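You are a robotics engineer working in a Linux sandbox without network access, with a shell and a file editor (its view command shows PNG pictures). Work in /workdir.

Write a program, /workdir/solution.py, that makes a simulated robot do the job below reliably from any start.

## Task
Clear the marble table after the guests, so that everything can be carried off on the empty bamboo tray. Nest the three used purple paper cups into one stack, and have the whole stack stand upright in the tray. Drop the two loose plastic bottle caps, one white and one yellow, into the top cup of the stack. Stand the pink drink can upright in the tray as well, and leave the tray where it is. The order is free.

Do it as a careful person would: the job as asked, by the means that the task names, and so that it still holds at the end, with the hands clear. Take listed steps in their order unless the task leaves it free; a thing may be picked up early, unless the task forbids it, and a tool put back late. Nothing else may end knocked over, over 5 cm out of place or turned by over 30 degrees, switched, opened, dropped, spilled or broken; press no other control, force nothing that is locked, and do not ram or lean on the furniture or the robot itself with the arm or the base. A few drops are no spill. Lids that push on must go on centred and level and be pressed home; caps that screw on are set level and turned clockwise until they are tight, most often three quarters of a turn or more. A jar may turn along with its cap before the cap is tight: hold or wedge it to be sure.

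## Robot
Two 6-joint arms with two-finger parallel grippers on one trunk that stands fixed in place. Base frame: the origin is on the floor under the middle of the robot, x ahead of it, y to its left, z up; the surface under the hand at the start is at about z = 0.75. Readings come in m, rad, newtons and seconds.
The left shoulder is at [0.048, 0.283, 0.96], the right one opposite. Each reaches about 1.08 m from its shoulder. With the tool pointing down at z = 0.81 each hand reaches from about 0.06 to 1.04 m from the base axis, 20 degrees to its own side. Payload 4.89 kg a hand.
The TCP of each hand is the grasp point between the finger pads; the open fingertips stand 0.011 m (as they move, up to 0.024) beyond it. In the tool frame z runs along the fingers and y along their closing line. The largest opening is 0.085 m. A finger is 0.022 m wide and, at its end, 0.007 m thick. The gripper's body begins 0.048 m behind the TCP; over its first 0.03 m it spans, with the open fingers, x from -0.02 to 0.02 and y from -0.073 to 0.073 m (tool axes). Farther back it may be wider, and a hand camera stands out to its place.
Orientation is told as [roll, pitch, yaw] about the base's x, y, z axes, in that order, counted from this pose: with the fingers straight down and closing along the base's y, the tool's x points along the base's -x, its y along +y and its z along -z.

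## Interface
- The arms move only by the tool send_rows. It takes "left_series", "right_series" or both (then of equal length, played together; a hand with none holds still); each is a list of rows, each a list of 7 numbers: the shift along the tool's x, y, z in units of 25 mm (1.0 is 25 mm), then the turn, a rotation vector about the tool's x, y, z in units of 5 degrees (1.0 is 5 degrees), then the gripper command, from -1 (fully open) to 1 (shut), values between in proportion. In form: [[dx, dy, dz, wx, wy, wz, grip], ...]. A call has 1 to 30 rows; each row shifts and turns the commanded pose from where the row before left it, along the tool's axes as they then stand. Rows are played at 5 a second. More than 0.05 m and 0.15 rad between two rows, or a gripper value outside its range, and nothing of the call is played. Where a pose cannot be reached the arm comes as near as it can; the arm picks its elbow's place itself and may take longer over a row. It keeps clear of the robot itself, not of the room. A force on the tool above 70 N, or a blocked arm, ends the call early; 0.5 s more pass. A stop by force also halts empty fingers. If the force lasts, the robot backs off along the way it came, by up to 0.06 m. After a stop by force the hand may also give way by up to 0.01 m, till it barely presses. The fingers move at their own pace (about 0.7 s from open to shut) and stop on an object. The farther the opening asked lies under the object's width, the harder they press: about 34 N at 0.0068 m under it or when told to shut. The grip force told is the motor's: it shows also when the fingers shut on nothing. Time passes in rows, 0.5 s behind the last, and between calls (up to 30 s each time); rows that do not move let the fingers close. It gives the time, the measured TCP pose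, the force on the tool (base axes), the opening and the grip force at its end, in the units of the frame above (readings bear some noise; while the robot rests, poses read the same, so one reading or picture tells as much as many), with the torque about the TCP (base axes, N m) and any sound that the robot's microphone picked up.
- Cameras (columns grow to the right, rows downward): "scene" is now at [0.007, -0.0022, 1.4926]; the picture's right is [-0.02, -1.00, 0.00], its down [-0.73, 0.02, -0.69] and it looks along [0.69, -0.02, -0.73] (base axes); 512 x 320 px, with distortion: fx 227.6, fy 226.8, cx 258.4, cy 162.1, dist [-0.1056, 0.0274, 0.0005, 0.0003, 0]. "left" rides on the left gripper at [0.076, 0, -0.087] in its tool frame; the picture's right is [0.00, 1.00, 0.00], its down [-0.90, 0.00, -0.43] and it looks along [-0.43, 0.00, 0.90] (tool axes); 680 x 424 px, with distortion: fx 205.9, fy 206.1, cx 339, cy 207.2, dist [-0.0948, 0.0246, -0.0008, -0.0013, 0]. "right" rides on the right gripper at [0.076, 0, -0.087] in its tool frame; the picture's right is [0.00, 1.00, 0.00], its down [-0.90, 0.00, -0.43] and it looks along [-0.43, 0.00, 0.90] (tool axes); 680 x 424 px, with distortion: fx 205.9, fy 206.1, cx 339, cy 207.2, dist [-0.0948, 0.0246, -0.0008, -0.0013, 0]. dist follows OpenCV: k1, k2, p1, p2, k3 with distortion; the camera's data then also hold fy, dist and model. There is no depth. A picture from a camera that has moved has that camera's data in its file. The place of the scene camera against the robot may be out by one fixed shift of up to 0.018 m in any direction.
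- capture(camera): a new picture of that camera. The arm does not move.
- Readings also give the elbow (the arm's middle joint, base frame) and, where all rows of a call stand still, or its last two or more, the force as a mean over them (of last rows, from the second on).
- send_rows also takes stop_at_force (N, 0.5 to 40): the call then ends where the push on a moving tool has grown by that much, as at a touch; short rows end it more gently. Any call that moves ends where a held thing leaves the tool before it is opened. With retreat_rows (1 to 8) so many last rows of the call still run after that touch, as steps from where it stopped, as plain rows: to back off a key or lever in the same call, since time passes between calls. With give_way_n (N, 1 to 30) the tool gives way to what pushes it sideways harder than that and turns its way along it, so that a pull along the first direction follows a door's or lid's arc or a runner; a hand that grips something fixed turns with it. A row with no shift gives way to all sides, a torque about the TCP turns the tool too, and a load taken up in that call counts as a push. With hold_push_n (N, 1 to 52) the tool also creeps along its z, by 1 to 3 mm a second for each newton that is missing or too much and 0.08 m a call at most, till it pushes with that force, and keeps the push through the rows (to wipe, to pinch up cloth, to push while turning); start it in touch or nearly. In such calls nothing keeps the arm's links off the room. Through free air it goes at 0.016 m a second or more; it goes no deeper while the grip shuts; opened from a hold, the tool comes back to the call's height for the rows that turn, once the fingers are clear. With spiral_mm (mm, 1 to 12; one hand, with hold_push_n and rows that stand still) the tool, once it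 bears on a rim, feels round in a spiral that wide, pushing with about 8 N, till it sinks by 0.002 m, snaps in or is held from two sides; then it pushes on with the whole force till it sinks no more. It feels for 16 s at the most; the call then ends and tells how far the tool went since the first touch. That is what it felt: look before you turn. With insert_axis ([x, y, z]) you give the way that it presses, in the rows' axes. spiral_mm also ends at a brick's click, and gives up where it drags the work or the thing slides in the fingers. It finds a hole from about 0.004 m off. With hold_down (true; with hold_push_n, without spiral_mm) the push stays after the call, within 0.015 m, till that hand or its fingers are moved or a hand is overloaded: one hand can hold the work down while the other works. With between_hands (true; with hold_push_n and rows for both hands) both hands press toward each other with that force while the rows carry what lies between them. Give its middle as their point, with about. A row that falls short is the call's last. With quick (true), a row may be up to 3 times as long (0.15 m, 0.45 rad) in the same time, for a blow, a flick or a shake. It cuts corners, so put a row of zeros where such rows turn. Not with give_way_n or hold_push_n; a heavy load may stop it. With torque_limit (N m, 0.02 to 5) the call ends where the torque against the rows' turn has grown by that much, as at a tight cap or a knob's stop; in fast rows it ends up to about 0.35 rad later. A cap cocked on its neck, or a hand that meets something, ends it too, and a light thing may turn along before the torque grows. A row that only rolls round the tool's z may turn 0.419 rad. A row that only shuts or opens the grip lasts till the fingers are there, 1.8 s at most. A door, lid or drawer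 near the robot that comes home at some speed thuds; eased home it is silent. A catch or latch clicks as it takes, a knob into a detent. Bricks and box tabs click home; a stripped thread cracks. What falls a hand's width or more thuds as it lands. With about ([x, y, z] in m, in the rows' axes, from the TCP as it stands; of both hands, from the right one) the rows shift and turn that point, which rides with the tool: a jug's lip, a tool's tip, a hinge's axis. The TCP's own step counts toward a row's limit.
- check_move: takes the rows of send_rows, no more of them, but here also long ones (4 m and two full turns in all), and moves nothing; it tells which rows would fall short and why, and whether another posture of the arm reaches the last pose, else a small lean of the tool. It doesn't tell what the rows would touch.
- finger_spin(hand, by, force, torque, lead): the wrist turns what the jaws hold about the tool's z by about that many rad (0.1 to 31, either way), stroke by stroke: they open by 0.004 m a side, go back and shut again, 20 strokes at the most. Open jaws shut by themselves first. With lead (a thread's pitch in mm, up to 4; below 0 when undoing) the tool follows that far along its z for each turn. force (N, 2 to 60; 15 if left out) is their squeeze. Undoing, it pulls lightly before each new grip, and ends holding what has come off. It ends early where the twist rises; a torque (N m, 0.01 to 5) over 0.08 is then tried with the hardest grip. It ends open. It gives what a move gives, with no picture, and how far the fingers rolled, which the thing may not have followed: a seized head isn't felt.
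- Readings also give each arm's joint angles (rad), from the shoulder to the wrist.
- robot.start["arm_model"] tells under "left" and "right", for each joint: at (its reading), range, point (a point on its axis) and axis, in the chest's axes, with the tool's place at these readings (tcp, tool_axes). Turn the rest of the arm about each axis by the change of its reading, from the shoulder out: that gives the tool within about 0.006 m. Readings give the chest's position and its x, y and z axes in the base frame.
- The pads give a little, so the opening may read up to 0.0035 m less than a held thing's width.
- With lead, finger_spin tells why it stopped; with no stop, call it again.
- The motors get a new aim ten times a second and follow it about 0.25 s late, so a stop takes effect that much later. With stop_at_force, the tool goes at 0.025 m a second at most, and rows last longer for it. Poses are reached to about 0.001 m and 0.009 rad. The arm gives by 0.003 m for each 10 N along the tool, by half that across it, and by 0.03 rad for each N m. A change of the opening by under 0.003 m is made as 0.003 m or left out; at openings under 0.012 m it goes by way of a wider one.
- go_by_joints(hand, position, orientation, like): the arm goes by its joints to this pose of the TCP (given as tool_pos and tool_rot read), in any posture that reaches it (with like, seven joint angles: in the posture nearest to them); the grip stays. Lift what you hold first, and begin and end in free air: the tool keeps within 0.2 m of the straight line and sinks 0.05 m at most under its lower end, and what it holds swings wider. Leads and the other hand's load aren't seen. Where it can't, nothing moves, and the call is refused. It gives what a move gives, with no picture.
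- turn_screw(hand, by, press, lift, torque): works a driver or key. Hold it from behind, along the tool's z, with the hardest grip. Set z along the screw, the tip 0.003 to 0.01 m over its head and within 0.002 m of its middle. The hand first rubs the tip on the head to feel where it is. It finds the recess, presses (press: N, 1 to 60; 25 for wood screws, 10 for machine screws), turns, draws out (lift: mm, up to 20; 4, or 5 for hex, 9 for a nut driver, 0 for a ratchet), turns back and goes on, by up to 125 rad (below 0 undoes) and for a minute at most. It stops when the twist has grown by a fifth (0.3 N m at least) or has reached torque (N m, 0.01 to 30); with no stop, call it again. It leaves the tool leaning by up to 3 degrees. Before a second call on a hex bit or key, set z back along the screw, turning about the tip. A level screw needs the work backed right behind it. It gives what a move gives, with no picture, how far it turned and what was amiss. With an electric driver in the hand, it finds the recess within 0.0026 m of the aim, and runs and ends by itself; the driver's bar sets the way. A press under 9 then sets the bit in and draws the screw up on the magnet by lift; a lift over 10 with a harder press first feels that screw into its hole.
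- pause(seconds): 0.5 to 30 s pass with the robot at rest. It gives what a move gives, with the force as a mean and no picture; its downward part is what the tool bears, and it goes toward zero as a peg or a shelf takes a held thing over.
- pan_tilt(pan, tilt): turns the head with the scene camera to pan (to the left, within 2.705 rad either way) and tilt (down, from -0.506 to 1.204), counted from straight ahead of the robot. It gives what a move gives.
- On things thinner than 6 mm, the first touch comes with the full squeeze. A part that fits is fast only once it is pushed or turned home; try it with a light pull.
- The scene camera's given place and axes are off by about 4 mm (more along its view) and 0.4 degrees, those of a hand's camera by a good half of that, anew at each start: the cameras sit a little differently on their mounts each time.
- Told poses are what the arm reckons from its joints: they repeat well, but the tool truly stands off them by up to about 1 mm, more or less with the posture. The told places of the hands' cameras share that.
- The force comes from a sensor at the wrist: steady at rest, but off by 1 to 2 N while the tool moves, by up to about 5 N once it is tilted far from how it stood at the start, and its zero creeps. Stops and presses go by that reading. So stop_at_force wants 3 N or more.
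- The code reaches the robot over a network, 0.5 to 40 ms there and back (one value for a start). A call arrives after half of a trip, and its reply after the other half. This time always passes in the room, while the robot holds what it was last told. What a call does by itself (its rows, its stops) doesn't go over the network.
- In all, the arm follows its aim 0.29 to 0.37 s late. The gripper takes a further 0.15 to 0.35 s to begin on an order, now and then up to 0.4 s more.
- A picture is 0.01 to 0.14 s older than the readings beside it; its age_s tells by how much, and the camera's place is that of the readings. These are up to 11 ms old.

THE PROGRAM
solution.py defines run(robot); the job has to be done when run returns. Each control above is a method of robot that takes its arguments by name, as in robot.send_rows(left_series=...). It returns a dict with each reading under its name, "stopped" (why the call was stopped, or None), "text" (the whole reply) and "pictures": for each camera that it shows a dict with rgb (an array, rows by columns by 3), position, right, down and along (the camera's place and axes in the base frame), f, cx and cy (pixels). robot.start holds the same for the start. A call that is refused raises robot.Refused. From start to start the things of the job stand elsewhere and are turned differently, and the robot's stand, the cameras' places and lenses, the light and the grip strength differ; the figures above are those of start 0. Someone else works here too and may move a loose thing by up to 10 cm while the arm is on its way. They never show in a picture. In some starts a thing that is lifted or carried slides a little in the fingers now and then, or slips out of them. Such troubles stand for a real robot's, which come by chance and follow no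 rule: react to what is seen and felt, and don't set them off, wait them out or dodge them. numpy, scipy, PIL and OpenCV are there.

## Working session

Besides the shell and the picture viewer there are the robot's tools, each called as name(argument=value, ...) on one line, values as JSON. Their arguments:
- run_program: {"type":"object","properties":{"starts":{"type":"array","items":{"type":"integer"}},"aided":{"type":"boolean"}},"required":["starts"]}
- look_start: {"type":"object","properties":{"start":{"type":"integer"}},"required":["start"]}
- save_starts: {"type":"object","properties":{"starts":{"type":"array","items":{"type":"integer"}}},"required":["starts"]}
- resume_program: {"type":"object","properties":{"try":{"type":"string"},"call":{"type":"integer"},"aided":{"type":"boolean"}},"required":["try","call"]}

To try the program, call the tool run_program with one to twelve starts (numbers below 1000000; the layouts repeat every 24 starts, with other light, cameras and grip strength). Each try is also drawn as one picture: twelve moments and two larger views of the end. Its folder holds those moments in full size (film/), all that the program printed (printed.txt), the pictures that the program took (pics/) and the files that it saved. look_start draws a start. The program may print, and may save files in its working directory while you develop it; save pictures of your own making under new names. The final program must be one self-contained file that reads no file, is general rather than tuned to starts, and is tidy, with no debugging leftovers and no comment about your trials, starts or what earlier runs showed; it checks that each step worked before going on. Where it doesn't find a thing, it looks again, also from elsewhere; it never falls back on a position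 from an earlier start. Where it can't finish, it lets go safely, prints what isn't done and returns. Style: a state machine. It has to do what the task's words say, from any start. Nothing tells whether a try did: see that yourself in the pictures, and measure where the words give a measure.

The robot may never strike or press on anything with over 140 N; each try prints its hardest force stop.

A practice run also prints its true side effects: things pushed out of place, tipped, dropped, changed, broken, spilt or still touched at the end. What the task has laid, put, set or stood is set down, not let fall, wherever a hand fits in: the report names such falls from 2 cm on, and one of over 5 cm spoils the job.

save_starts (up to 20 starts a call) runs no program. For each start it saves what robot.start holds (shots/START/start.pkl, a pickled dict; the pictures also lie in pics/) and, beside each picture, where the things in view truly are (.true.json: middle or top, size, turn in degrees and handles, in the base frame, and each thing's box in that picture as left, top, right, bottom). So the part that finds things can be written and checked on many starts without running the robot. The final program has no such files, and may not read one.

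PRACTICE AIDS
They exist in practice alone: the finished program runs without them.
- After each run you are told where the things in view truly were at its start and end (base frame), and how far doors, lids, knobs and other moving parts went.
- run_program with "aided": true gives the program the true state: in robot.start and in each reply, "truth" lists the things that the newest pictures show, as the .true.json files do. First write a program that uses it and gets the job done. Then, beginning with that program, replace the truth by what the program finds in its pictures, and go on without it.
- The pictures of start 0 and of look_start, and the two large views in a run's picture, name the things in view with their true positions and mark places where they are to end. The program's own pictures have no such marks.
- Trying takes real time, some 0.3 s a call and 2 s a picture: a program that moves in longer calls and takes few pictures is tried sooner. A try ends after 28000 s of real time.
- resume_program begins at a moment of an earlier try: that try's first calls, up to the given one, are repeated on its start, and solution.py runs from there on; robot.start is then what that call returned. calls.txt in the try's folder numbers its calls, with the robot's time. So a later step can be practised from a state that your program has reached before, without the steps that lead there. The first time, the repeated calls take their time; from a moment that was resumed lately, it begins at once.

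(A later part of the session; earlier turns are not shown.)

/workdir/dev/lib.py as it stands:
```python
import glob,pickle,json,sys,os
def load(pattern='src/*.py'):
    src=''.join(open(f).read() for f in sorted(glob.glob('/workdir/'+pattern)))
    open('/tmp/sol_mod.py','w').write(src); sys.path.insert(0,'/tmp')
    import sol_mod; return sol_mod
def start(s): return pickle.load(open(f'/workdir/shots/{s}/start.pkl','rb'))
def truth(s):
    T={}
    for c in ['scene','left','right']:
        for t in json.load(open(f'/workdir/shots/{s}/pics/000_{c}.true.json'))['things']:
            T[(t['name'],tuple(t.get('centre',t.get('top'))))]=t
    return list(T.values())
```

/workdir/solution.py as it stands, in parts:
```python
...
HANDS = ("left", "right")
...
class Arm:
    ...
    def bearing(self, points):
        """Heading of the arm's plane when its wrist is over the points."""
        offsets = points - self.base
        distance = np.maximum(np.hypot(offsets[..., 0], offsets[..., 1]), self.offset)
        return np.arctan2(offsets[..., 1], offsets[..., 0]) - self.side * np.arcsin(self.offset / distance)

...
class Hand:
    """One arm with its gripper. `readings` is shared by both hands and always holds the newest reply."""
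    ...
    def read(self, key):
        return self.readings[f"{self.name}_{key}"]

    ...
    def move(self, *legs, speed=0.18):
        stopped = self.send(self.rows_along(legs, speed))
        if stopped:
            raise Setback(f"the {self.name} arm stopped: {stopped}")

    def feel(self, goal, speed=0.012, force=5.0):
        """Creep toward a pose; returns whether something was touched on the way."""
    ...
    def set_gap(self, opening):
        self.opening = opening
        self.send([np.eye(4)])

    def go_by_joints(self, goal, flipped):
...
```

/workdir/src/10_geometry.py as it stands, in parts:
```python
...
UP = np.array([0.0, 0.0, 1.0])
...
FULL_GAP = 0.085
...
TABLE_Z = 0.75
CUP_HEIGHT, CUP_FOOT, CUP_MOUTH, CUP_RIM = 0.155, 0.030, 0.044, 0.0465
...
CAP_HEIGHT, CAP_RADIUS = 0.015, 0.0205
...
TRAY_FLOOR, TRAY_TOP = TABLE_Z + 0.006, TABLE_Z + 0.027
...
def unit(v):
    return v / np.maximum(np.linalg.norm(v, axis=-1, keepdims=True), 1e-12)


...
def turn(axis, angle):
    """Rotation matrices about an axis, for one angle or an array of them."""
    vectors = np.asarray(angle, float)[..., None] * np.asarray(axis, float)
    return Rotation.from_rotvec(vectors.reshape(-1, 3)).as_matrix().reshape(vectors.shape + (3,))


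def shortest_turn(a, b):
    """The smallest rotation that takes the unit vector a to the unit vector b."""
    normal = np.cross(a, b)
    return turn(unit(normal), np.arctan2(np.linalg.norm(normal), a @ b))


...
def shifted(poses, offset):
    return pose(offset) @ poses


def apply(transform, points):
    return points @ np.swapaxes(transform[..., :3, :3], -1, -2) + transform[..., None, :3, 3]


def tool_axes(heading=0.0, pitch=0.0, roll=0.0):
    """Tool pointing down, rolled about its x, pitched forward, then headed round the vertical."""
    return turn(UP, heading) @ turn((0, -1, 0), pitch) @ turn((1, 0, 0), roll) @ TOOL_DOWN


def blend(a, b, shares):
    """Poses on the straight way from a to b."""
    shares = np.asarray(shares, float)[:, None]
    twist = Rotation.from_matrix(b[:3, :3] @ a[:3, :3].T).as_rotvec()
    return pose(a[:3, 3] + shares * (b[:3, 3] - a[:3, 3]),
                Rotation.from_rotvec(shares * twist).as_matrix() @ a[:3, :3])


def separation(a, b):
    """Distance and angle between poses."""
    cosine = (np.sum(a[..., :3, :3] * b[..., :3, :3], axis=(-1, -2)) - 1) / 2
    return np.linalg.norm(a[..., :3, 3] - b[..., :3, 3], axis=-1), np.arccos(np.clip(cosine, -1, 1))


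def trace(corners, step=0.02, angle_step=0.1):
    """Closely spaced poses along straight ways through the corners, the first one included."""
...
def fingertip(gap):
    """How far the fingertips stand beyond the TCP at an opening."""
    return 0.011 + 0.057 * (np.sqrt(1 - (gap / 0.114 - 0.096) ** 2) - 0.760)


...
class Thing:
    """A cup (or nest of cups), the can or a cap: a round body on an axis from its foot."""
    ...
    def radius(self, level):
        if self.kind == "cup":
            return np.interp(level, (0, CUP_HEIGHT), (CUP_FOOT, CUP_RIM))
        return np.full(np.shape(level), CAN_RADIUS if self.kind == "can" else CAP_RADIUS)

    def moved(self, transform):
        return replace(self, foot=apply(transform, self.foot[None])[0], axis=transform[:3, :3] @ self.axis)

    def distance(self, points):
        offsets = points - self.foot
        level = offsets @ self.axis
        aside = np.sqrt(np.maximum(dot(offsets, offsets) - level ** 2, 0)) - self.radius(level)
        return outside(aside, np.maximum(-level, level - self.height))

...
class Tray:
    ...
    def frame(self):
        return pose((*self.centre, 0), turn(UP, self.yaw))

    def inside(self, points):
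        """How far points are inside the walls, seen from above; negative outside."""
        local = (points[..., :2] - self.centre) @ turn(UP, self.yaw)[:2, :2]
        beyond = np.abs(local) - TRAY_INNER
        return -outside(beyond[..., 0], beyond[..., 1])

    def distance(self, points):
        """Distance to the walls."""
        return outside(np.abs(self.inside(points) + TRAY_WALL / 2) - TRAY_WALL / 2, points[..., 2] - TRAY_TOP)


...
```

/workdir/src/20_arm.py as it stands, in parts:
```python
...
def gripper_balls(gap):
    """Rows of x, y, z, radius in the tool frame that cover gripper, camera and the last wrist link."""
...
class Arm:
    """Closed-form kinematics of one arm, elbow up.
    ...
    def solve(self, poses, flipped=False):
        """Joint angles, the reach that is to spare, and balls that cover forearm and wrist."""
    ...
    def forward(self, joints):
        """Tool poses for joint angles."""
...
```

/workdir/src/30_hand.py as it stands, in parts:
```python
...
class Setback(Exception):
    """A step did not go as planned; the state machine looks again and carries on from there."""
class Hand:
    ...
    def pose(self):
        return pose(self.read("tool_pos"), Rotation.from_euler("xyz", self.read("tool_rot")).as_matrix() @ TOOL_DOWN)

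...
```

View /workdir/v/a.png

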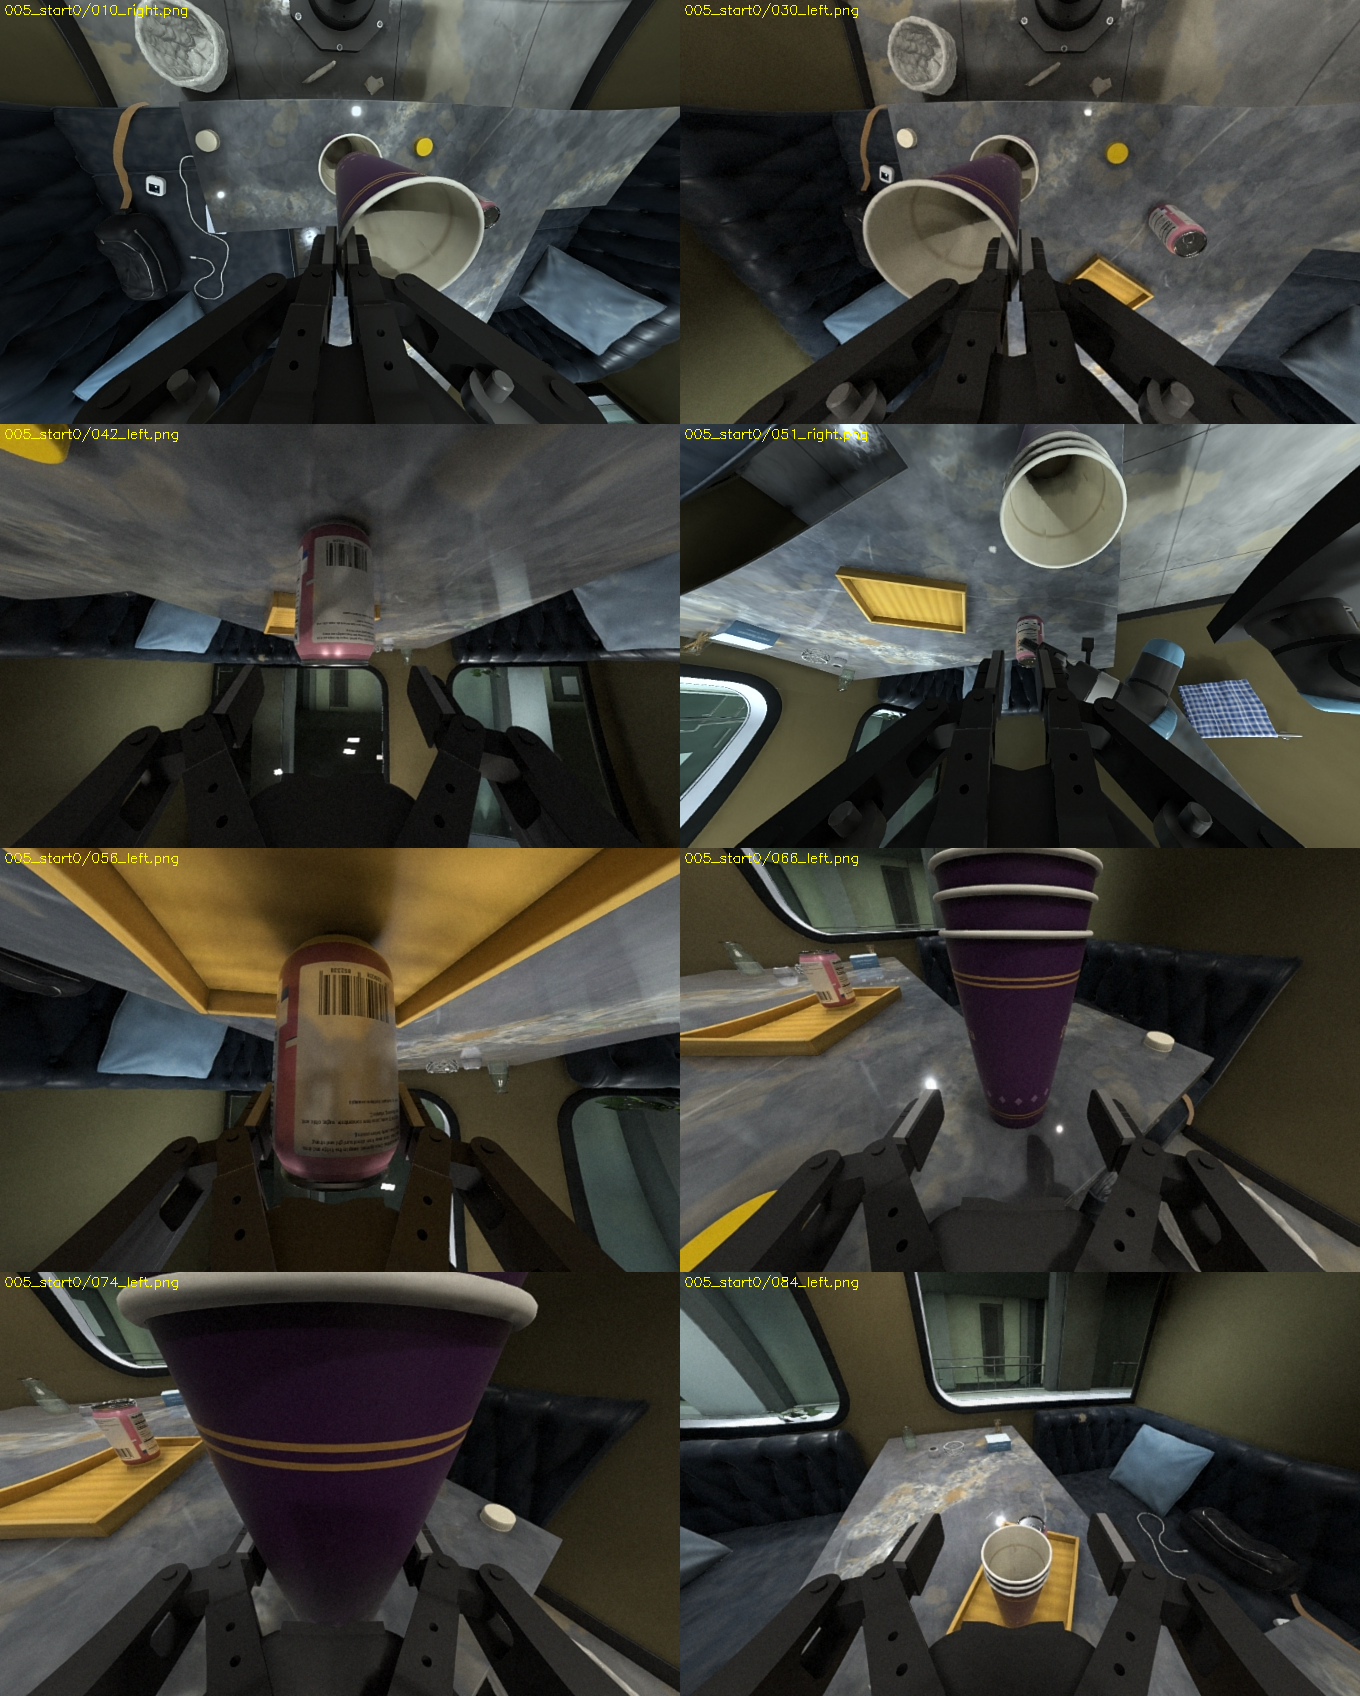

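```bash
cd /workdir; cat > src/40_plan.py <<'EOF'

# --------------------------------------------------------------------------- planning

SPINS = np.radians(np.arange(0, 360, 15))
PLENTY = 0.03
ENOUGH = 0.003
PINCH_DEPTH = 0.022


@dataclass(eq=False)
class Grip:
    """A way to hold a thing. `hold` and `back` (the way to withdraw) are in the thing's own frame."""
    hold: np.ndarray
    back: np.ndarray
    opening: float
    width: float
    flipped: bool = False
    cost: float = 0.0


@dataclass(eq=False)
class Goal:
    """Where a thing is to be let go, from how far above it gets there, and what it goes into."""
    thing: Thing
    hover: float
    room: float = PLENTY
    into: Thing = None


@dataclass(eq=False)
class Plan:
    hand: Hand
    thing: Thing
    grip: Grip
    spin: float
    goal: Goal
    score: float


def frames(thing, spins):
    """Frames with z along the thing's axis, spun about it."""
    if thing.axis[2] > 0.9:
        axes = shortest_turn(UP, thing.axis)
    else:
        level = unit(np.cross(UP, thing.axis))
        axes = np.stack([np.cross(level, thing.axis), level, thing.axis], -1)
    return pose(thing.foot, axes @ turn(UP, spins))


def rim_grips(pitches=(0,)):
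    """One finger inside the cup and one outside, both lying along its sloping wall."""
    grips = []
    for side, pitch in itertools.product((-1, 1), np.radians(pitches)):
        axes = turn((1, 0, 0), side * np.radians(8)) @ tool_axes(0, pitch)
        depth = (PINCH_DEPTH - 0.011 * abs(np.sin(pitch))) / np.cos(pitch)
        position = (0, -side * CUP_MOUTH, CUP_HEIGHT) - axes[:, 2] * (fingertip(0.005) - depth)
        back = -0.055 * tool_axes(0, pitch)[:, 2]
        grips.append(Grip(pose(position, axes), back, 0.034, 0.0055, cost=0.03 * abs(pitch)))
    return grips


def side_grips():
    """Round the lowest cup of a stack, where it is narrow enough for the fingers."""
    grips = []
    for pitch, level, width, cost in ((82, 0.058, 0.0712, 0.0), (88, 0.068, 0.073, 0.004)):
        axes = tool_axes(0, np.radians(pitch)) @ turn(UP, np.pi)
        grips.append(Grip(pose((-0.002, 0, level), axes), -0.075 * axes[:, 2], FULL_GAP, width, True, cost))
    return grips


def can_grips():
    grips = []
    for pitch, level, cost in ((55, 0.086, 0.0), (35, 0.088, 0.004)):
        axes = tool_axes(0, np.radians(pitch))
        grips.append(Grip(pose((0, 0, level), axes), -0.07 * axes[:, 2], FULL_GAP, 0.0655, cost=cost))
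    return grips


def cap_grips():
    grips = []
    for pitch in np.radians((0, 25)):
        axes = tool_axes(0, pitch)
        tips = (0, 0, 0.0025 + 0.011 * np.sin(pitch)) + 0.003 * np.sin(pitch) * axes[:, 2] * (1, 0, 0)
        position = tips - fingertip(2 * CAP_RADIUS) * axes[:, 2]
        grips.append(Grip(pose(position, axes), 0.045 * UP, 0.068, 0.0405, cost=0.03 * pitch))
    return grips


def place_balls(poses, balls):
    centres = apply(poses, balls[:, :3])
    return np.concatenate([centres, np.broadcast_to(balls[:, 3:], centres.shape[:-1] + (1,))], -1)


def clearance(balls, obstacles):
    gaps = [np.min(obstacle.distance(balls[..., :3]) - balls[..., 3], axis=-1) for obstacle in obstacles]
    return np.min(gaps + [np.full(balls.shape[:-2], PLENTY)], axis=0)


def margin(arm, poses, flipped, gap, obstacles, load=None):
    """How much room each pose leaves, in metres: to the end of reach and joints, the table and obstacles."""
    joints, spare, arm_balls = arm.solve(poses, flipped)
    balls = np.concatenate([place_balls(poses, gripper_balls(gap)), arm_balls], -2)
    heights = balls[..., 2] - balls[..., 3] - TABLE_Z
    angles = np.min([np.min(joints - arm.limits[:, 0], -1), np.min(arm.limits[:, 1] - joints, -1) - 0.05,
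                     np.abs(np.sin(joints[..., 4])) - 0.4, 2.65 - joints[..., 2], joints[..., 1] + 0.7], 0)
    return np.min([2 * (spare - 0.003), 0.1 * angles, clearance(balls, obstacles),
                   np.min(heights + np.where(balls[..., 3] < 0.01, PLENTY, 0), -1),
                   np.min(balls[..., :-8, 0] - balls[..., :-8, 3], -1) - 0.12,
                   clearance(place_balls(poses, load), obstacles) if load is not None else spare + PLENTY], 0)


def path_margin(arm, path, flipped, gap, obstacles, load=None):
    """The least margin along a path; a tight start is allowed as long as it gets no tighter."""
    if np.abs(np.diff(arm.solve(path, flipped)[0], axis=0)).max() > 0.6:
        return -1.0
    margins = margin(arm, path, flipped, gap, obstacles, load)
    margins[:np.argmax(np.diff(margins) < -0.001) if (np.diff(margins) < -0.001).any() else -1] = PLENTY
    return margins.min()


def others(obstacles, *left_out):
    return [obstacle for obstacle in obstacles if obstacle not in left_out]


def pick_margins(arm, thing, grip, obstacles):
    held = frames(thing, SPINS)
    before = held @ pose(grip.back) @ grip.hold
    poses = np.stack([held @ grip.hold, before, shifted(before, 0.08 * UP), shifted(held @ grip.hold, 0.05 * UP)])
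    margins = margin(arm, poses, grip.flipped, grip.opening, others(obstacles, thing)).min(0)
    if thing.kind != "cap" and not thing.upright:
        margins[np.abs(poses[0, :, 2, 1]) > 0.2] = -1.0
    return margins


def release_poses(grip, goals):
    """Tool poses at, above and withdrawn from each goal, for all spins: (3, goals, spins, 4, 4)."""
    held = np.stack([frames(goal.thing, SPINS) for goal in goals])
    hover = np.array([goal.hover for goal in goals])[:, None, None] * UP
    return np.stack([held @ grip.hold, shifted(held @ grip.hold, hover), held @ pose(grip.back) @ grip.hold])


def release_margins(arm, grip, goals, obstacles):
    around = others(obstacles, *(goal.into for goal in goals))
    margins = margin(arm, release_poses(grip, goals), grip.flipped, grip.opening, around).min(0)
    rooms = np.array([goal.room for goal in goals])[:, None]
    return np.minimum(margins, rooms) + 0.1 * (margins + rooms - 2 * PLENTY)


def carry_route(arm, grip, thing, first, last, obstacles):
    """A path from one frame of the held thing to another, as low over the table as is clear."""
    load = thing.moved(np.linalg.inv(grip.hold) @ np.linalg.inv(first)).balls()
    way = (last - first)[:3, 3] * (1, 1, 0)
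    length = np.linalg.norm(way)
    lowest = 0.045 if thing.axis[2] > 0.9 else 0.11
    best = (-np.inf, None)
    for height, detour in itertools.product((lowest, 0.15, 0.22), (0, 0.1, -0.1, 0.2, -0.2)):
        level = TABLE_Z + height
        corners = list(blend(first, last, (0, 0.5, 1, 1)))
        corners[1][:3, 3] += detour * np.cross(UP, unit(way))
        if last[2, 3] > level + 0.02:
            corners[2][:2, 3] += (0.125 * unit((corners[1 if detour else 0] - last)[:3, 3] * (1, 1, 0)))[:2]
        if not detour:
            corners[1] = blend(corners[0], corners[2], [0.5])[0]
        for corner in corners[:3]:
            corner[2, 3] = level
        corners[3] = corners[2].copy()
        corners[3][2, 3] = max(level, last[2, 3])
        legs = [[first, corners[0]], corners[:3], corners[2:], [corners[3], last]]
        legs = [trace(leg) @ grip.hold for leg in legs if max(separation(leg[0], leg[-1])) > 0.002]
        path = np.concatenate(legs)
        room = path_margin(arm, path, grip.flipped, grip.width, obstacles, load)
        score = min(room, 0.02) - 0.03 * (height - lowest) - 0.01 * abs(detour) / max(length, 0.3)
        if room > ENOUGH and score > best[0]:
            best = (score, legs)
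            if room > 0.02:
                break
    return best[1]


def free_route(hand, goal, obstacles):
    """A path for the empty hand: up as far as needed, across by the joints, and down to the goal."""
    arm, flipped, best = hand.arm, hand.flipped, (-np.inf, None)
    for rise, fall in sorted(itertools.product((0, 0.08, 0.16, 0.28), repeat=2), key=sum):
        first, last = shifted(hand.aim, rise * UP), shifted(goal, fall * UP)
        (start, end), spare, _ = arm.solve(np.stack([first, last]), flipped)
        if spare.min() < 0:
            continue
        middle = arm.forward(np.linspace(start, end, 2 + int(np.abs(end - start).max() / 0.04)))
        legs = [trace([hand.aim, first])] * (rise > 0) + [middle] + [trace([last, goal])] * (fall > 0)
        room = path_margin(arm, np.concatenate(legs), flipped, FULL_GAP, obstacles)
        if room > best[0] + 0.002:
            best = (room, legs)
        if room > PLENTY - 0.002:
            break
    if best[0] < -0.01:
        raise Setback(f"the {hand.name} hand has no clear way")
    return best[1]


def joint_travel(a, b):
    return np.abs(a - b).max(-1)


def plan_release(arm, grip, thing, first, goals, obstacles):
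    """Goal, final frame and route for a thing that is held at the frame `first`."""
    margins = release_margins(arm, grip, goals, obstacles)
    joints = arm.solve(release_poses(grip, goals)[1], grip.flipped)[0]
    scores = margins - 0.003 * joint_travel(joints, arm.solve(first @ grip.hold, grip.flipped)[0])
    for index in np.argsort(-scores, axis=None)[:12]:
        which, spin = np.unravel_index(index, scores.shape)
        if margins[which, spin] < 0:
            break
        goal = goals[which]
        last = frames(goal.thing, SPINS[spin])
        route = carry_route(arm, grip, thing, first, shifted(last, goal.hover * UP), obstacles)
        if route:
            return goal, last, route, scores[which, spin]
    return None


def plan_move(hands, thing, grips, goals, obstacles, luck):
    """The roomiest way to bring a thing to one of the goals. `luck` varies the choice after setbacks."""
    options = []
    rest = others(obstacles, thing)
    for hand, grip in itertools.product(hands, grips):
        picks = pick_margins(hand.arm, thing, grip, obstacles)
        if picks.max() < ENOUGH:
            continue
        release = release_margins(hand.arm, grip, goals, rest).max()
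        joints = hand.arm.solve(frames(thing, SPINS) @ grip.hold, grip.flipped)[0]
        effort = 0.002 * (np.abs(joints[:, 5]) + 2 * np.abs(np.cos(joints[:, 4])) + 2 * np.abs(joints[:, 0]))
        scores = np.minimum(picks, release) + 0.1 * picks - effort - grip.cost + luck(len(SPINS))
        options += [(scores[i], hand, grip, SPINS[i]) for i in np.argsort(-scores)[:5] if min(picks[i], release) > 0]
    for score, hand, grip, spin in sorted(options, key=lambda option: -option[0])[:10]:
        found = plan_release(hand.arm, grip, thing, frames(thing, spin), goals, rest)
        if found:
            return Plan(hand, thing, grip, spin, found[0], score)
    return None


def nest_goal(stack):
    """A cup is let go in a stack when the outer fingertip is just above the stack's rim."""
    foot = stack.top + (PINCH_DEPTH + 0.0025 - CUP_HEIGHT) * UP
    return Goal(Thing("cup", foot), CUP_HEIGHT - PINCH_DEPTH + 0.02, into=stack)


def drop_goals(stack):
    """A cap is let go just over the stack's mouth, leaning where the arm needs that to reach."""
    goals = []
    for lean, heading in [(0, 0)] + list(itertools.product((0.45, 0.8), (-0.5, 0.5))):
        axis = -tool_axes(heading, lean)[:, 2]
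        cap = Thing("cap", stack.top + (0.008 + 0.02 * lean) * UP, axis)
        goals.append(Goal(cap, 0.02, PLENTY - 0.015 * lean, stack))
    return goals


def tray_goals(thing, tray, obstacles):
    """Places on the tray's floor, each with its room to the walls and to what stands there."""
    spots = np.array(list(itertools.product(np.arange(-0.09, 0.091, 0.01), np.arange(-0.05, 0.051, 0.01), [TRAY_FLOOR])))
    goals = []
    for foot in apply(tray.frame, spots):
        there = replace(thing, foot=foot, axis=UP)
        neighbours = [obstacle for obstacle in others(obstacles, thing) if isinstance(obstacle, Thing)]
        room = min(tray.inside(foot) - there.radius(0.02), clearance(there.balls(), neighbours), PLENTY)
        if room > 0.006:
            goals.append(Goal(there, 0.04, room))
    return goals


def leave_room(goals, hands, stack, tray, obstacles):
    """Lower the room of the can's goals to what they leave for bringing the stack in afterwards."""
    spots = tray_goals(stack, tray, [])
    cup_balls = np.stack([spot.thing.balls() for spot in spots])
    margins, balls = [], []
    for hand, grip in itertools.product(hands, side_grips()):
        pick = pick_margins(hand.arm, stack, grip, [tray]).max()
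        scores = np.minimum(release_margins(hand.arm, grip, spots, [tray]), pick) - grip.cost
        poses = release_poses(grip, spots)
        for which, spin in itertools.chain(*(zip(range(len(spots)), np.argsort(-scores)[:, k]) for k in range(2))):
            if scores[which, spin] > 0:
                margins.append(scores[which, spin])
                gripper = place_balls(poses[::2, which, spin], gripper_balls(FULL_GAP)).reshape(-1, 4)
                balls.append(np.concatenate([gripper, cup_balls[which]]))
    if not margins:
        return goals
    margins, balls = np.array(margins), np.array(balls)
    return [replace(goal, room=min(goal.room, np.minimum(margins, clearance(balls, [goal.thing])).max()))
            for goal in goals]

EOF
cat > dev/t_plan.py <<'EOF'
from lib import *
S=load(); import numpy as np, time, itertools
class FH:
    def __init__(s,n,st): s.name=n; s.arm=S.Arm(n,st)
luck=lambda n: np.zeros(n)
for s in (map(int,sys.argv[1:]) if sys.argv[1:] else range(24)):
    st=start(s); T=truth(s); hands=[FH(h,st) for h in S.HANDS]
    mk=lambda k,t: S.Thing(k,np.array([*t['centre'][:2],0.75]))
    cups=[mk('cup',t) for t in T if t['name']=='used paper cup']; caps=[mk('cap',t) for t in T if t['name']=='lid']; can=[mk('can',t) for t in T if t['name']=='drink can'][0]
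    t=[t for t in T if t['name']=='bamboo tray' and 'top' in t][0]; tray=S.Tray(np.array(t['top'][:2]),np.radians(t['yaw']))
    t0=time.time(); out=f'{s:2d} '
    d=lambda p: 'NONE ' if p is None else f'{p.hand.name[0]}{p.score*1000:3.0f}/{p.grip.cost*1000:.0f} '
    base=min(cups,key=lambda c:abs(c.foot[1]-0.0))
    for c in S.others(cups,base):
        p=S.plan_move(hands,c,S.rim_grips(),[S.nest_goal(base)],cups+caps+[can,tray],luck); out+=d(p); cups.remove(c); base.count+=1
    for c in list(caps):
        p=S.plan_move(hands,c,S.cap_grips(),S.drop_goals(base),cups+caps+[can,tray],luck); out+=d(p); caps.remove(c)
    t1=time.time()
    ob=[base,can,tray]
    g=S.leave_room(S.tray_goals(can,tray,ob),hands,base,tray,ob)
    p=S.plan_move(hands,can,S.can_grips(),g,ob,luck); out+='can '+d(p)
    if p:
        can=p.goal.thing; ob=[base,can,tray]; out+=f'wall {1000*(tray.inside(can.foot)-0.033):.0f} '
        p=S.plan_move(hands,base,S.side_grips(),S.tray_goals(base,tray,ob),ob,luck); out+='stack '+d(p)
        if p: out+=f'wall {1000*(tray.inside(p.goal.thing.foot)-0.032):.0f} sep {1000*np.linalg.norm(p.goal.thing.foot-can.foot):.0f}'
    print(out,f'  t {t1-t0:.1f} {time.time()-t1:.1f}',flush=True)
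EOF
cd dev; python3 t_plan.py
```

```text
 0 r 32/0 r 32/0 r 30/0 l 29/0 can l 16/0 wall 23 stack r 18/0 wall 24 sep 103   t 0.1 1.4
 1 r 32/0 r 32/0 r 31/0 l 25/0 can l 15/0 wall 23 stack l 18/0 wall 24 sep 130   t 0.1 1.4
 2 r 32/0 r 32/0 l 27/0 l 28/0 can r  3/4 wall 13 stack l  8/0 wall 14 sep 89   t 0.1 1.1
 3 l 32/0 r 32/0 r 30/0 r 28/0 can r 15/0 wall 23 stack l 17/0 wall 24 sep 130   t 0.1 1.4
 4 l 32/0 r 32/0 r 30/0 l 30/0 can r 14/0 wall 23 stack r 18/0 wall 24 sep 100   t 0.1 1.2
 5 l 32/0 r 32/0 l 27/0 l 29/0 can r 15/0 wall 23 stack r 18/0 wall 24 sep 100   t 0.1 1.2
 6 l 32/0 r 32/0 r 30/0 l 29/0 can l 19/0 wall 23 stack r 19/0 wall 24 sep 140   t 0.1 1.3
 7 r 32/0 r 32/0 r 30/0 r 28/0 can l 16/0 wall 23 stack r 18/0 wall 24 sep 100   t 0.1 1.3
 8 l 32/0 r 32/0 r 31/0 l 30/0 can l 14/0 wall 23 stack l 16/0 wall 24 sep 92   t 0.1 1.0
 9 l 32/0 r 32/0 r 30/0 l 29/0 can l 18/0 wall 23 stack r 18/0 wall 24 sep 140   t 0.1 1.3
10 l 32/0 r 32/0 r 30/0 l 30/0 can l 15/0 wall 23 stack r 18/0 wall 24 sep 100   t 0.1 1.4
11 r 32/0 r 32/0 r 31/0 l 25/0 can l 18/0 wall 23 stack l 16/0 wall 24 sep 92   t 0.1 1.0
12 r 32/0 r 32/0 r 30/0 l 17/13 can l 16/0 wall 23 stack l 19/0 wall 24 sep 100   t 0.1 1.3
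13 l 32/0 r 32/0 r 31/0 l 30/0 can l 15/0 wall 23 stack l 18/0 wall 24 sep 120   t 0.1 1.5
14 l 32/0 r 32/0 r 30/0 r 29/0 can r 16/0 wall 23 stack r 19/0 wall 24 sep 130   t 0.1 1.2
15 r 32/0 r 32/0 r 30/0 l 22/0 can l 18/0 wall 23 stack l 18/0 wall 24 sep 140   t 0.1 1.1
16 l 32/0 r 32/0 r 30/0 l 30/0 can l 16/0 wall 23 stack l 18/0 wall 24 sep 130   t 0.1 1.2
17 l 32/0 r 32/0 r 31/0 l 30/0 can r 15/0 wall 23 stack r 18/0 wall 24 sep 100   t 0.1 1.3
18 l 32/0 r 32/0 r 31/0 l 29/0 can l 14/0 wall 23 stack l 17/0 wall 24 sep 100   t 0.1 1.1
19 l 32/0 r 32/0 r 30/0 l 29/0 can l 17/0 wall 23 stack r 17/0 wall 24 sep 92   t 0.1 1.0
20 l 32/0 r 32/0 r 31/0 l 30/0 can l 16/0 wall 23 stack l 18/0 wall 24 sep 100   t 0.1 1.0
21 r 32/0 r 32/0 r 30/0 l 30/0 can l 15/0 wall 23 stack l 18/0 wall 24 sep 120   t 0.1 1.1
22 l 32/0 r 32/0 r 31/0 l 30/0 can l 18/0 wall 23 stack l 17/0 wall 24 sep 120   t 0.1 1.4
23 r 32/0 r 32/0 r 30/0 l 29/0 can l 18/0 wall 23 stack l 17/0 wall 24 sep 92   t 0.1 1.2
```

```bash
cd /workdir; cat > dev/eyes_truth.py <<'EOF'

import json
@dataclass
class World:
    cups: list
    can: Thing
    caps: list
    tray: Tray

    @property
    def obstacles(self):
        return [*self.cups, *self.caps, self.can, self.tray]

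class Eyes:
    def __init__(self, robot, readings):
        self.robot=robot; self.log=[]; self.readings=readings; self.n=0; self.prev={}
    def take(self,c,tag):
        r=self.robot.capture(camera=c); self.truth=r['truth']
        rd=self.readings
        self.log.append(dict(cam=c,tag=tag,truth=r['truth'],t=rd['t'],pos=[float(x) for x in r['pictures'][c]['position']],gap=rd.get(c+'_finger_gap'),tp=rd.get(c+'_tool_pos'),tr=rd.get(c+'_tool_rot')))
        json.dump(self.log,open('log.json','w'))
        return [t for t in r['truth'] if 'centre' in t and t['name']!='bamboo tray']
    def thing(self,t):
        k={'used paper cup':'cup','lid':'cap','drink can':'can'}[t['name']]
        th=Thing(k,np.array(t['centre'],float)); th.foot[2]-=th.height/2; th.tilt=t['tilt']
        return th
    def calibrate(self,hands,visit):
        for hand in hands:
            for heading in (-0.9,0.9):
                visit(hand,pose((0.62,-hand.arm.side*0.1,1.1),tool_axes(heading)))
                self.take(hand.name,'calib')
    def survey(self):
        T={}
        for c in ('left','right','scene'):
            for t in self.take(c,'survey'): T[t['name'],tuple(np.round(t['centre'],2))]=t
            for t in self.truth:
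                if t['name']=='bamboo tray' and 'top' in t: self.tray=Tray(np.array(t['top'][:2]),np.radians(t['yaw']))
        th=[self.thing(t) for t in T.values()]
        print('  survey',[(t.kind,np.round(t.foot,3).tolist(),t.tilt) for t in th])
        if any(t.tilt>20 and t.kind!='cap' for t in th): raise RuntimeError('tipped')
        cups=[]
        for c in sorted([t for t in th if t.kind=='cup'],key=lambda c:c.foot[2]):
            for s in cups:
                if np.linalg.norm(s.foot[:2]-c.foot[:2])<0.03: s.count+=1; break
            else: cups.append(c)
        caps=[t for t in th if t.kind=='cap' and t.foot[2]>0.7 and all(np.linalg.norm(s.foot[:2]-t.foot[:2])>0.04 for s in cups)]
        return World(cups,[t for t in th if t.kind=='can'][0],caps,self.tray)
    def refind(self,hand,thing,tag='refind'):
        c=[self.thing(t) for t in self.take(hand.name,tag+'_'+thing.kind)]
        c=[t for t in c if t.kind==thing.kind]
        if not c: return None
        b=min(c,key=lambda t:np.linalg.norm(t.foot-thing.foot)); d=b.foot-thing.foot
        if np.linalg.norm(d)>0.003 or b.tilt>2: print('  EVENT',tag,thing.kind,np.round(d,3),b.tilt,'t',self.readings['t'])
        if np.linalg.norm(d)>0.03: return None
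        return replace(thing,foot=b.foot)
    def in_hand(self,hand,thing): return self.refind(hand,thing,'held')
    def look_into(self,hand,stack): self.take(hand.name,'into')
    def refind_tray(self,camera,tray):
        self.take(camera,'tray')
        for t in self.truth:
            if t['name']=='bamboo tray' and 'top' in t:
                if np.linalg.norm(t['top'][:2]-tray.centre)>0.003: print('  EVENT tray',t)
                return Tray(np.array(t['top'][:2]),np.radians(t['yaw']))
        return tray
EOF
cat > dev/job_draft.py <<'EOF'

class Job:
    def __init__(self, robot):
        self.robot = robot
        self.readings = dict(robot.start)
        self.hands = [Hand(robot, name, self.readings) for name in HANDS]
        self.eyes = Eyes(robot, self.readings)
        self.world = None
        self.setbacks = 0
        self.random = np.random.default_rng(0)

    def luck(self, count):
        return self.random.normal(0, 0.001 * min(self.setbacks, 5), count)

    @property
    def obstacles(self):
        return self.world.obstacles if self.world else []

    def rest_pose(self, hand):
        return pose((0.40, -hand.arm.side * 0.52, 1.22), tool_axes(hand.arm.side * 0.6))

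    def survey_pose(self, hand):
        return pose((0.56, -hand.arm.side * 0.26, 1.2), tool_axes(hand.arm.side * 0.25, 0.1))

    def travel(self, hand, goal, flipped=False):
        if hand.flipped != flipped:
            place = (0.66, -hand.arm.side * 0.32, 1.2)
            stations = {False: pose(place, tool_axes(0, 0.3)), True: pose(place, tool_axes(0, 1.3) @ turn(UP, np.pi))}
            self.travel(hand, stations[hand.flipped], hand.flipped)
            hand.go_by_joints(stations[flipped], flipped)
        if max(separation(hand.aim, goal)) > 0.002:
            hand.move(*free_route(hand, goal, self.obstacles), speed=0.22)

    def visit(self, hand, goal, flipped=False):
        for other in others(self.hands, hand):
            self.travel(other, self.rest_pose(other))
        self.travel(hand, goal, flipped)

    def run(self):
        state = self.begin
        while state:
            try:
                state = state()
            except Setback as setback:
                print("  SETBACK", setback, self.readings['t'], self.readings['text'][-200:])
                for h in self.hands: self.eyes.take(h.name,'setback')
                print('   ', [(t['name'],t['centre'],t['tilt']) for t in self.eyes.take('scene','setback')], [h.pose[:3,3] for h in self.hands], [h.gap for h in self.hands])
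                self.setbacks += 1
                state = self.recover if self.setbacks < 6 else None

    def begin(self):
        self.readings.update(self.robot.pan_tilt(pan=0.05, tilt=0.8))
        self.eyes.calibrate(self.hands, self.visit)
        return self.survey

    def recover(self):
        for hand in self.hands:
            hand.set_gap(min(hand.gap+0.02,FULL_GAP))
            if hand.aim[2,3]<1.1: hand.move(shifted(hand.aim@pose((0,0,-0.06)),0.05*UP))
        return self.survey

    def survey(self):
        for hand in self.hands:
            hand.opening = FULL_GAP
        for hand in sorted(self.hands, key=lambda hand: hand.arm.side * hand.aim[1, 3], reverse=True):
            self.travel(hand, self.survey_pose(hand))
        try: self.world = world = self.eyes.survey()
        except RuntimeError as e:
            print('  STOP',e); return None
        if len(world.cups) > 1:
            return self.nest
        if world.caps:
            return self.drop_cap
        if world.tray.inside(world.can.foot) < 0.02:
            return self.carry_can
        if world.tray.inside(world.cups[0].foot) < 0.02:
            return self.carry_stack
        print('  DONE')
        return None

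    def plan(self, thing, grips, goals):
        plan = plan_move(self.hands, thing, grips, goals, self.obstacles, self.luck)
        if not plan:
            raise Setback(f"no way to move the {thing.kind}")
        return plan

    def nest(self):
        cups = self.world.cups
        stack = max(cups, key=lambda cup: cup.count - abs(cup.foot[1]))
        cup = min(others(cups, stack), key=lambda cup: np.linalg.norm(cup.foot - stack.foot))
        self.transfer(self.plan(cup, rim_grips(), [nest_goal(stack)]))
        return self.survey

    def drop_cap(self):
        plan=self.plan(self.world.caps[0], cap_grips(), drop_goals(self.world.cups[0]))
        self.transfer(plan)
        s=self.world.cups[0]
        goal=pose(s.top+0.1*UP+tool_axes(plan.hand.arm.bearing(s.top),0.3)@(-0.076,0,0.087),tool_axes(plan.hand.arm.bearing(s.top),0.3))
        goal=shifted(goal,0.06*UP)
        if plan.hand.arm.solve(goal)[1]>0.005:
            self.travel(plan.hand,goal); self.eyes.look_into(plan.hand,s)
        return self.survey

    def look_at_tray(self):
        tray=self.world.tray; hand=self.hands[0]
        c=np.array([*tray.centre,TABLE_Z]); b=hand.arm.bearing(c)
        goal=pose(c+0.33*UP-0.24*np.array([np.cos(b),np.sin(b),0]),tool_axes(b,0.45))
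        self.visit(hand,goal); self.world.tray=self.eyes.refind_tray(hand.name,tray)

    def carry_can(self):
        self.look_at_tray()
        world = self.world
        goals = leave_room(tray_goals(world.can, world.tray, self.obstacles), self.hands, world.cups[0], world.tray, self.obstacles)
        self.transfer(self.plan(world.can, can_grips(), goals))
        return self.survey

    def carry_stack(self):
        self.look_at_tray()
        stack = self.world.cups[0]
        self.transfer(self.plan(stack, side_grips(), tray_goals(stack, self.world.tray, self.obstacles)))
        return self.survey

    def transfer(self, plan):
        hand, grip, thing, goal = plan.hand, plan.grip, plan.thing, plan.goal
        print(f"{self.readings['t']} move {thing.kind}x{thing.count} at {thing.foot} by {hand.name} score {plan.score:.3f}")
        rest = others(self.obstacles, thing)
        hand.opening = grip.opening
        before = lambda: frames(thing, plan.spin) @ pose(grip.back) @ grip.hold
        self.visit(hand, shifted(before(), 0.08 * UP), grip.flipped)
        for _ in range(2):
            thing = self.eyes.refind(hand, thing)
            if thing is None: raise Setback("moved")
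            hand.move(before(), speed=0.12)
        held = frames(thing, plan.spin)
        hand.move(held @ grip.hold, speed=0.06)
        hand.set_gap(max(grip.width - 0.012, 0))
        print('  gap', hand.gap, hand.read('grasp_force'), self.readings['t'])
        if abs(hand.gap - grip.width) > 0.004: raise Setback("missed")
        held = shifted(held, 0.025 * UP)
        hand.move(held @ grip.hold, speed=0.06)
        seen = self.eyes.in_hand(hand, replace(thing, foot=held[:3, 3]))
        found = plan_release(hand.arm, grip, replace(thing, foot=held[:3, 3]), held, [goal], rest)
        if not found: raise Setback("no route")
        _, last, route, _ = found
        for leg in route:
            hand.move(leg, speed=0.12)
            seen = self.eyes.in_hand(hand, replace(thing, foot=(hand.aim@np.linalg.inv(grip.hold))[:3, 3]))
            print('   leg',np.round(hand.aim[:3,3],3),hand.gap,self.readings['t'])
        if goal.into:
            if self.eyes.refind(hand, goal.into, 'target') is None: raise Setback('target moved')
        if thing.kind == 'cap':
            hand.move(last @ grip.hold, speed=0.08)
        else:
            hand.move(shifted(last, 0.012 * UP) @ grip.hold, speed=0.08)
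            self.eyes.in_hand(hand, replace(thing, foot=(hand.aim@np.linalg.inv(grip.hold))[:3, 3]))
            hand.feel(shifted(last, (0 if goal.into else -0.002) * UP) @ grip.hold, force=4)
        hand.set_gap(grip.opening)
        hand.move(hand.aim @ np.linalg.inv(grip.hold) @ pose(grip.back) @ grip.hold, speed=0.1)
        w=self.world
        if goal.into: 
            w.cups=others(w.cups,plan.thing); w.caps=others(w.caps,plan.thing); goal.into.count+= thing.kind=='cup'
        else: plan.thing.foot=goal.thing.foot


def run(robot):
    Job(robot).run()
EOF
cat src/10* src/20* src/30* src/40* dev/eyes_truth.py dev/job_draft.py > solution.py
```

```text
(no output)
```

run_program(starts=[1,2], aided=true)

```text
start 1: the program ran to its end; ended at 252 s after 188 calls; force stops 0; side effects: none; picture: runs/006_start1/film.png
truly, at the start (base frame, m): used paper cup middle [0.602, 0.078, 0.827], turned 131.0 degrees; cup near top [0.627, -0.102, 0.759], turned -19.0 degrees; used paper cup middle [0.746, -0.27, 0.827], turned -30.0 degrees; used paper cup middle [0.627, -0.102, 0.827], turned -19.0 degrees; bamboo tray top [0.866, 0.21, 0.756], turned 83.0 degrees; lid middle [0.547, -0.25, 0.757], turned -90.0 degrees; cup right top [0.746, -0.27, 0.759], turned -30.0 degrees; lid middle [0.567, 0.19, 0.757], turned -90.0 degrees; drink can middle [0.597, 0.382, 0.807], turned -30.0 degrees
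truly, at the end (base frame, m): used paper cup middle [0.83, 0.155, 0.833], turned 131.0 degrees; cup near top [0.83, 0.155, 0.783], turned -19.0 degrees; used paper cup middle [0.83, 0.155, 0.864], turned -1.0 degrees; cup far top [0.83, 0.155, 0.765], turned 131.0 degrees; used paper cup middle [0.83, 0.155, 0.851], turned -19.0 degrees; bamboo tray top [0.866, 0.21, 0.756], turned 83.0 degrees; cup right top [0.83, 0.155, 0.796], turned -1.0 degrees; drink can middle [0.846, 0.283, 0.813], turned -60.0 degrees
0.597, 0.382, 0.75], 0)]
28.9 move cupx1 at [ 0.627  -0.102   0.7495] by right score 0.032
  gap 0.0052 35.8 40.7
   leg [ 0.638 -0.145  0.953] 0.0052 43.8
   leg [ 0.631 -0.089  0.953] 0.0052 45.5
   leg [ 0.631 -0.089  1.085] 0.0052 47.8
   leg [0.613 0.035 1.085] 0.0052 50.2
  survey [('cup', [0.602, 0.078, 0.75], 0), ('cup', [0.746, -0.27, 0.75], 0), ('cup', [0.602, 0.078, 0.768], 0), ('cap', [0.547, -0.25, 0.75], 0), ('cap', [0.567, 0.19, 0.75], 0), ('can', [0.597, 0.382, 0.75], 0)]
63.5 move cupx1 at [ 0.746  -0.27    0.7495] by right score 0.032
  gap 0.0052 35.7 75.1
   leg [ 0.746 -0.314  0.953] 0.0052 78.2
   leg [ 0.672 -0.076  0.953] 0.0052 81.5
   leg [ 0.672 -0.076  1.098] 0.0052 84.0
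   leg [0.624 0.04  1.098] 0.0052 86.4
  survey [('cup', [0.602, 0.078, 0.75], 0), ('cup', [0.602, 0.078, 0.782], 0), ('cup', [0.602, 0.078, 0.768], 0), ('cap', [0.547, -0.25, 0.75], 0), ('cap', [0.567, 0.19, 0.75], 0), ('can', [0.597, 0.382, 0.75], 0)]
99.7 move capx1 at [ 0.547  -0.25    0.7495] by right score 0.030
  gap 0.0404 39.0 111.3
   leg [ 0.547 -0.25   0.82 ] 0.0404 114.4
   leg [ 0.521 -0.017  0.82 ] 0.0404 117.7
   leg [ 0.521 -0.017  0.985] 0.0404 120.3
   leg [0.602 0.078 0.985] 0.0404 122.6
  survey [('cup', [0.602, 0.078, 0.75], 0), ('cup', [0.602, 0.078, 0.78], 0), ('cup', [0.602, 0.078, 0.768], 0), ('cap', [0.601, 0.079, 0.79], 0), ('cap', [0.567, 0.19, 0.75], 0), ('can', [0.597, 0.382, 0.75], 0)]
135.8 move capx1 at [0.567  0.19   0.7495] by left score 0.025
  gap 0.0404 39.0 147.6
   leg [0.567 0.19  0.82 ] 0.0404 150.6
   leg [0.565 0.197 0.82 ] 0.0404 152.4
   leg [0.565 0.197 0.985] 0.0404 154.9
   leg [0.602 0.078 0.985] 0.0404 157.2
  survey [('cup', [0.602, 0.078, 0.75], 0), ('cup', [0.602, 0.078, 0.78], 0), ('cup', [0.602, 0.078, 0.768], 0), ('cap', [0.601, 0.078, 0.805], 0), ('can', [0.597, 0.382, 0.75], 0)]
174.1 move canx1 at [0.597  0.382  0.7495] by left score 0.015
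  gap 0.0652 38.4 184.8
   leg [0.597 0.382 0.881] 0.0652 187.8
   leg [0.845 0.283 0.881] 0.0652 191.4
  survey [('cup', [0.602, 0.078, 0.75], 0), ('cup', [0.602, 0.078, 0.78], 0), ('cup', [0.602, 0.078, 0.768], 0), ('can', [0.846, 0.283, 0.756], 0)]
209.3 move cupx3 at [0.602  0.078  0.7495] by left score 0.018
  gap 0.0712 38.7 226.4
   leg [0.6   0.079 0.853] 0.0708 229.5
   leg [0.827 0.155 0.853] 0.0708 232.6
  survey [('cup', [0.83, 0.155, 0.756], 0), ('cup', [0.83, 0.155, 0.786], 0), ('cup', [0.83, 0.155, 0.774], 0), ('can', [0.846, 0.283, 0.756], 0)]
  DONE

start 2: the program crashed; ended at 114 s after 84 calls; force stops 0; side effects: juice bottle/cap is still touched; picture: runs/006_start2/film.png
truly, at the start (base frame, m): used paper cup middle [0.401, -0.039, 0.827], turned 158.0 degrees; cup near top [0.52, -0.204, 0.759], turned -35.0 degrees; used paper cup middle [0.549, -0.352, 0.827], turned 37.0 degrees; cup far top [0.401, -0.039, 0.759], turned 158.0 degrees; used paper cup middle [0.52, -0.204, 0.827], turned -35.0 degrees; bamboo tray top [0.965, 0.041, 0.756], turned -22.0 degrees; lid middle [0.39, -0.351, 0.757], turned -90.0 degrees; cup right top [0.549, -0.352, 0.759], turned 37.0 degrees; lid middle [0.41, 0.089, 0.757], turned -90.0 degrees; drink can middle [0.36, 0.331, 0.807], turned -52.0 degrees
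truly, at the end (base frame, m): used paper cup middle [0.401, -0.039, 0.827], turned 158.0 degrees; used paper cup middle [0.401, -0.039, 0.856], turned 35.0 degrees; used paper cup middle [0.401, -0.039, 0.841], turned -22.0 degrees; bamboo tray top [0.965, 0.041, 0.756], turned -22.0 degrees; lid middle [0.39, -0.351, 0.782], turned -90.0 degrees; drink can middle [0.36, 0.331, 0.807], turned -52.0 degrees; carrying loop middle [0.619, -0.491, 0.444]
  survey [('cup', [0.401, -0.039, 0.75], 0), ('cup', [0.549, -0.352, 0.75], 0), ('cup', [0.52, -0.204, 0.75], 0), ('cap', [0.39, -0.351, 0.75], 0), ('cap', [0.41, 0.089, 0.75], 0), ('can', [0.36, 0.331, 0.75], 0)]
28.4 move cupx1 at [ 0.52   -0.204   0.7495] by right score 0.032
  gap 0.0053 30.5 39.8
   leg [ 0.509 -0.247  0.953] 0.0053 42.9
   leg [ 0.474 -0.185  0.953] 0.0053 44.7
   leg [ 0.474 -0.185  1.085] 0.0053 47.0
   leg [ 0.401 -0.083  1.085] 0.0053 49.4
  survey [('cup', [0.401, -0.039, 0.75], 0), ('cup', [0.549, -0.352, 0.75], 0), ('cup', [0.401, -0.039, 0.764], 0), ('cap', [0.39, -0.351, 0.75], 0), ('cap', [0.41, 0.089, 0.75], 0), ('can', [0.36, 0.331, 0.75], 0)]
62.8 move cupx1 at [ 0.549  -0.352   0.7495] by right score 0.032
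  gap 0.0053 30.4 74.0
   leg [ 0.549 -0.308  0.953] 0.0053 77.1
   leg [ 0.454 -0.108  0.953] 0.0053 80.3
   leg [ 0.454 -0.108  1.098] 0.0053 82.8
   leg [0.401 0.005 1.098] 0.0053 85.2
  survey [('cup', [0.401, -0.039, 0.75], 0), ('cup', [0.401, -0.039, 0.778], 0), ('cup', [0.401, -0.039, 0.764], 0), ('cap', [0.39, -0.351, 0.75], 0), ('cap', [0.41, 0.089, 0.75], 0), ('can', [0.36, 0.331, 0.75], 0)]
98.8 move capx1 at [ 0.39   -0.351   0.7495] by left score 0.026
  gap 0.04 33.1 112.7
Traceback (most recent call last):
  File "solution.py", line 890, in run
    Job(robot).run()
    ~~~~~~~~~~~~~~^^
  File "solution.py", line 767, in run
    state = state()
  File "solution.py", line 820, in drop_cap
    self.transfer(plan)
    ~~~~~~~~~~~~~^^^^^^
  File "solution.py", line 865, in transfer
    seen = self.eyes.in_hand(hand, replace(thing, foot=held[:3, 3]))
  File "solution.py", line 716, in in_hand
    def in_hand(self,hand,thing): return self.refind(hand,thing,'held')
                                         ~~~~~~~~~~~^^^^^^^^^^^^^^^^^^^
  File "solution.py", line 709, in refind
    c=[self.thing(t) for t in self.take(hand.name,tag+'_'+thing.kind)]
       ~~~~~~~~~~^^^
  File "solution.py", line 684, in thing
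    k={'used paper cup':'cup','lid':'cap','drink can':'can'}[t['name']]
      ~~~~~~~~~~~~~~~~~~~~~~~~~~~~~~~~~~~~~~~~~~~~~~~~~~~~~~^^^^^^^^^^^
KeyError: 'carrying loop'
```

```bash
cd /workdir; python3 - <<'EOF'
s=open('dev/eyes_truth.py').read()
s=s.replace("if 'centre' in t and t['name']!='bamboo tray']","if 'centre' in t and t['name'] in ('used paper cup','lid','drink can')]")
s=s.replace("import json\n","import json,builtins\ndef print(*a):\n    with open('out.txt','a') as f: builtins.print(*a,file=f)\n")
open('dev/eyes_truth.py','w').write(s)
EOF
cat src/10* src/20* src/30* src/40* dev/eyes_truth.py dev/job_draft.py > solution.py; ls runs/006_start1; du -sh runs/006_start1; df -h /workdir | tail -1
```

```text
calls.txt
film
film.png
log.json
pics
printed.txt
solution.py
31M	runs/006_start1
/dev/vda        252G  1.6G   80G   2% /
```

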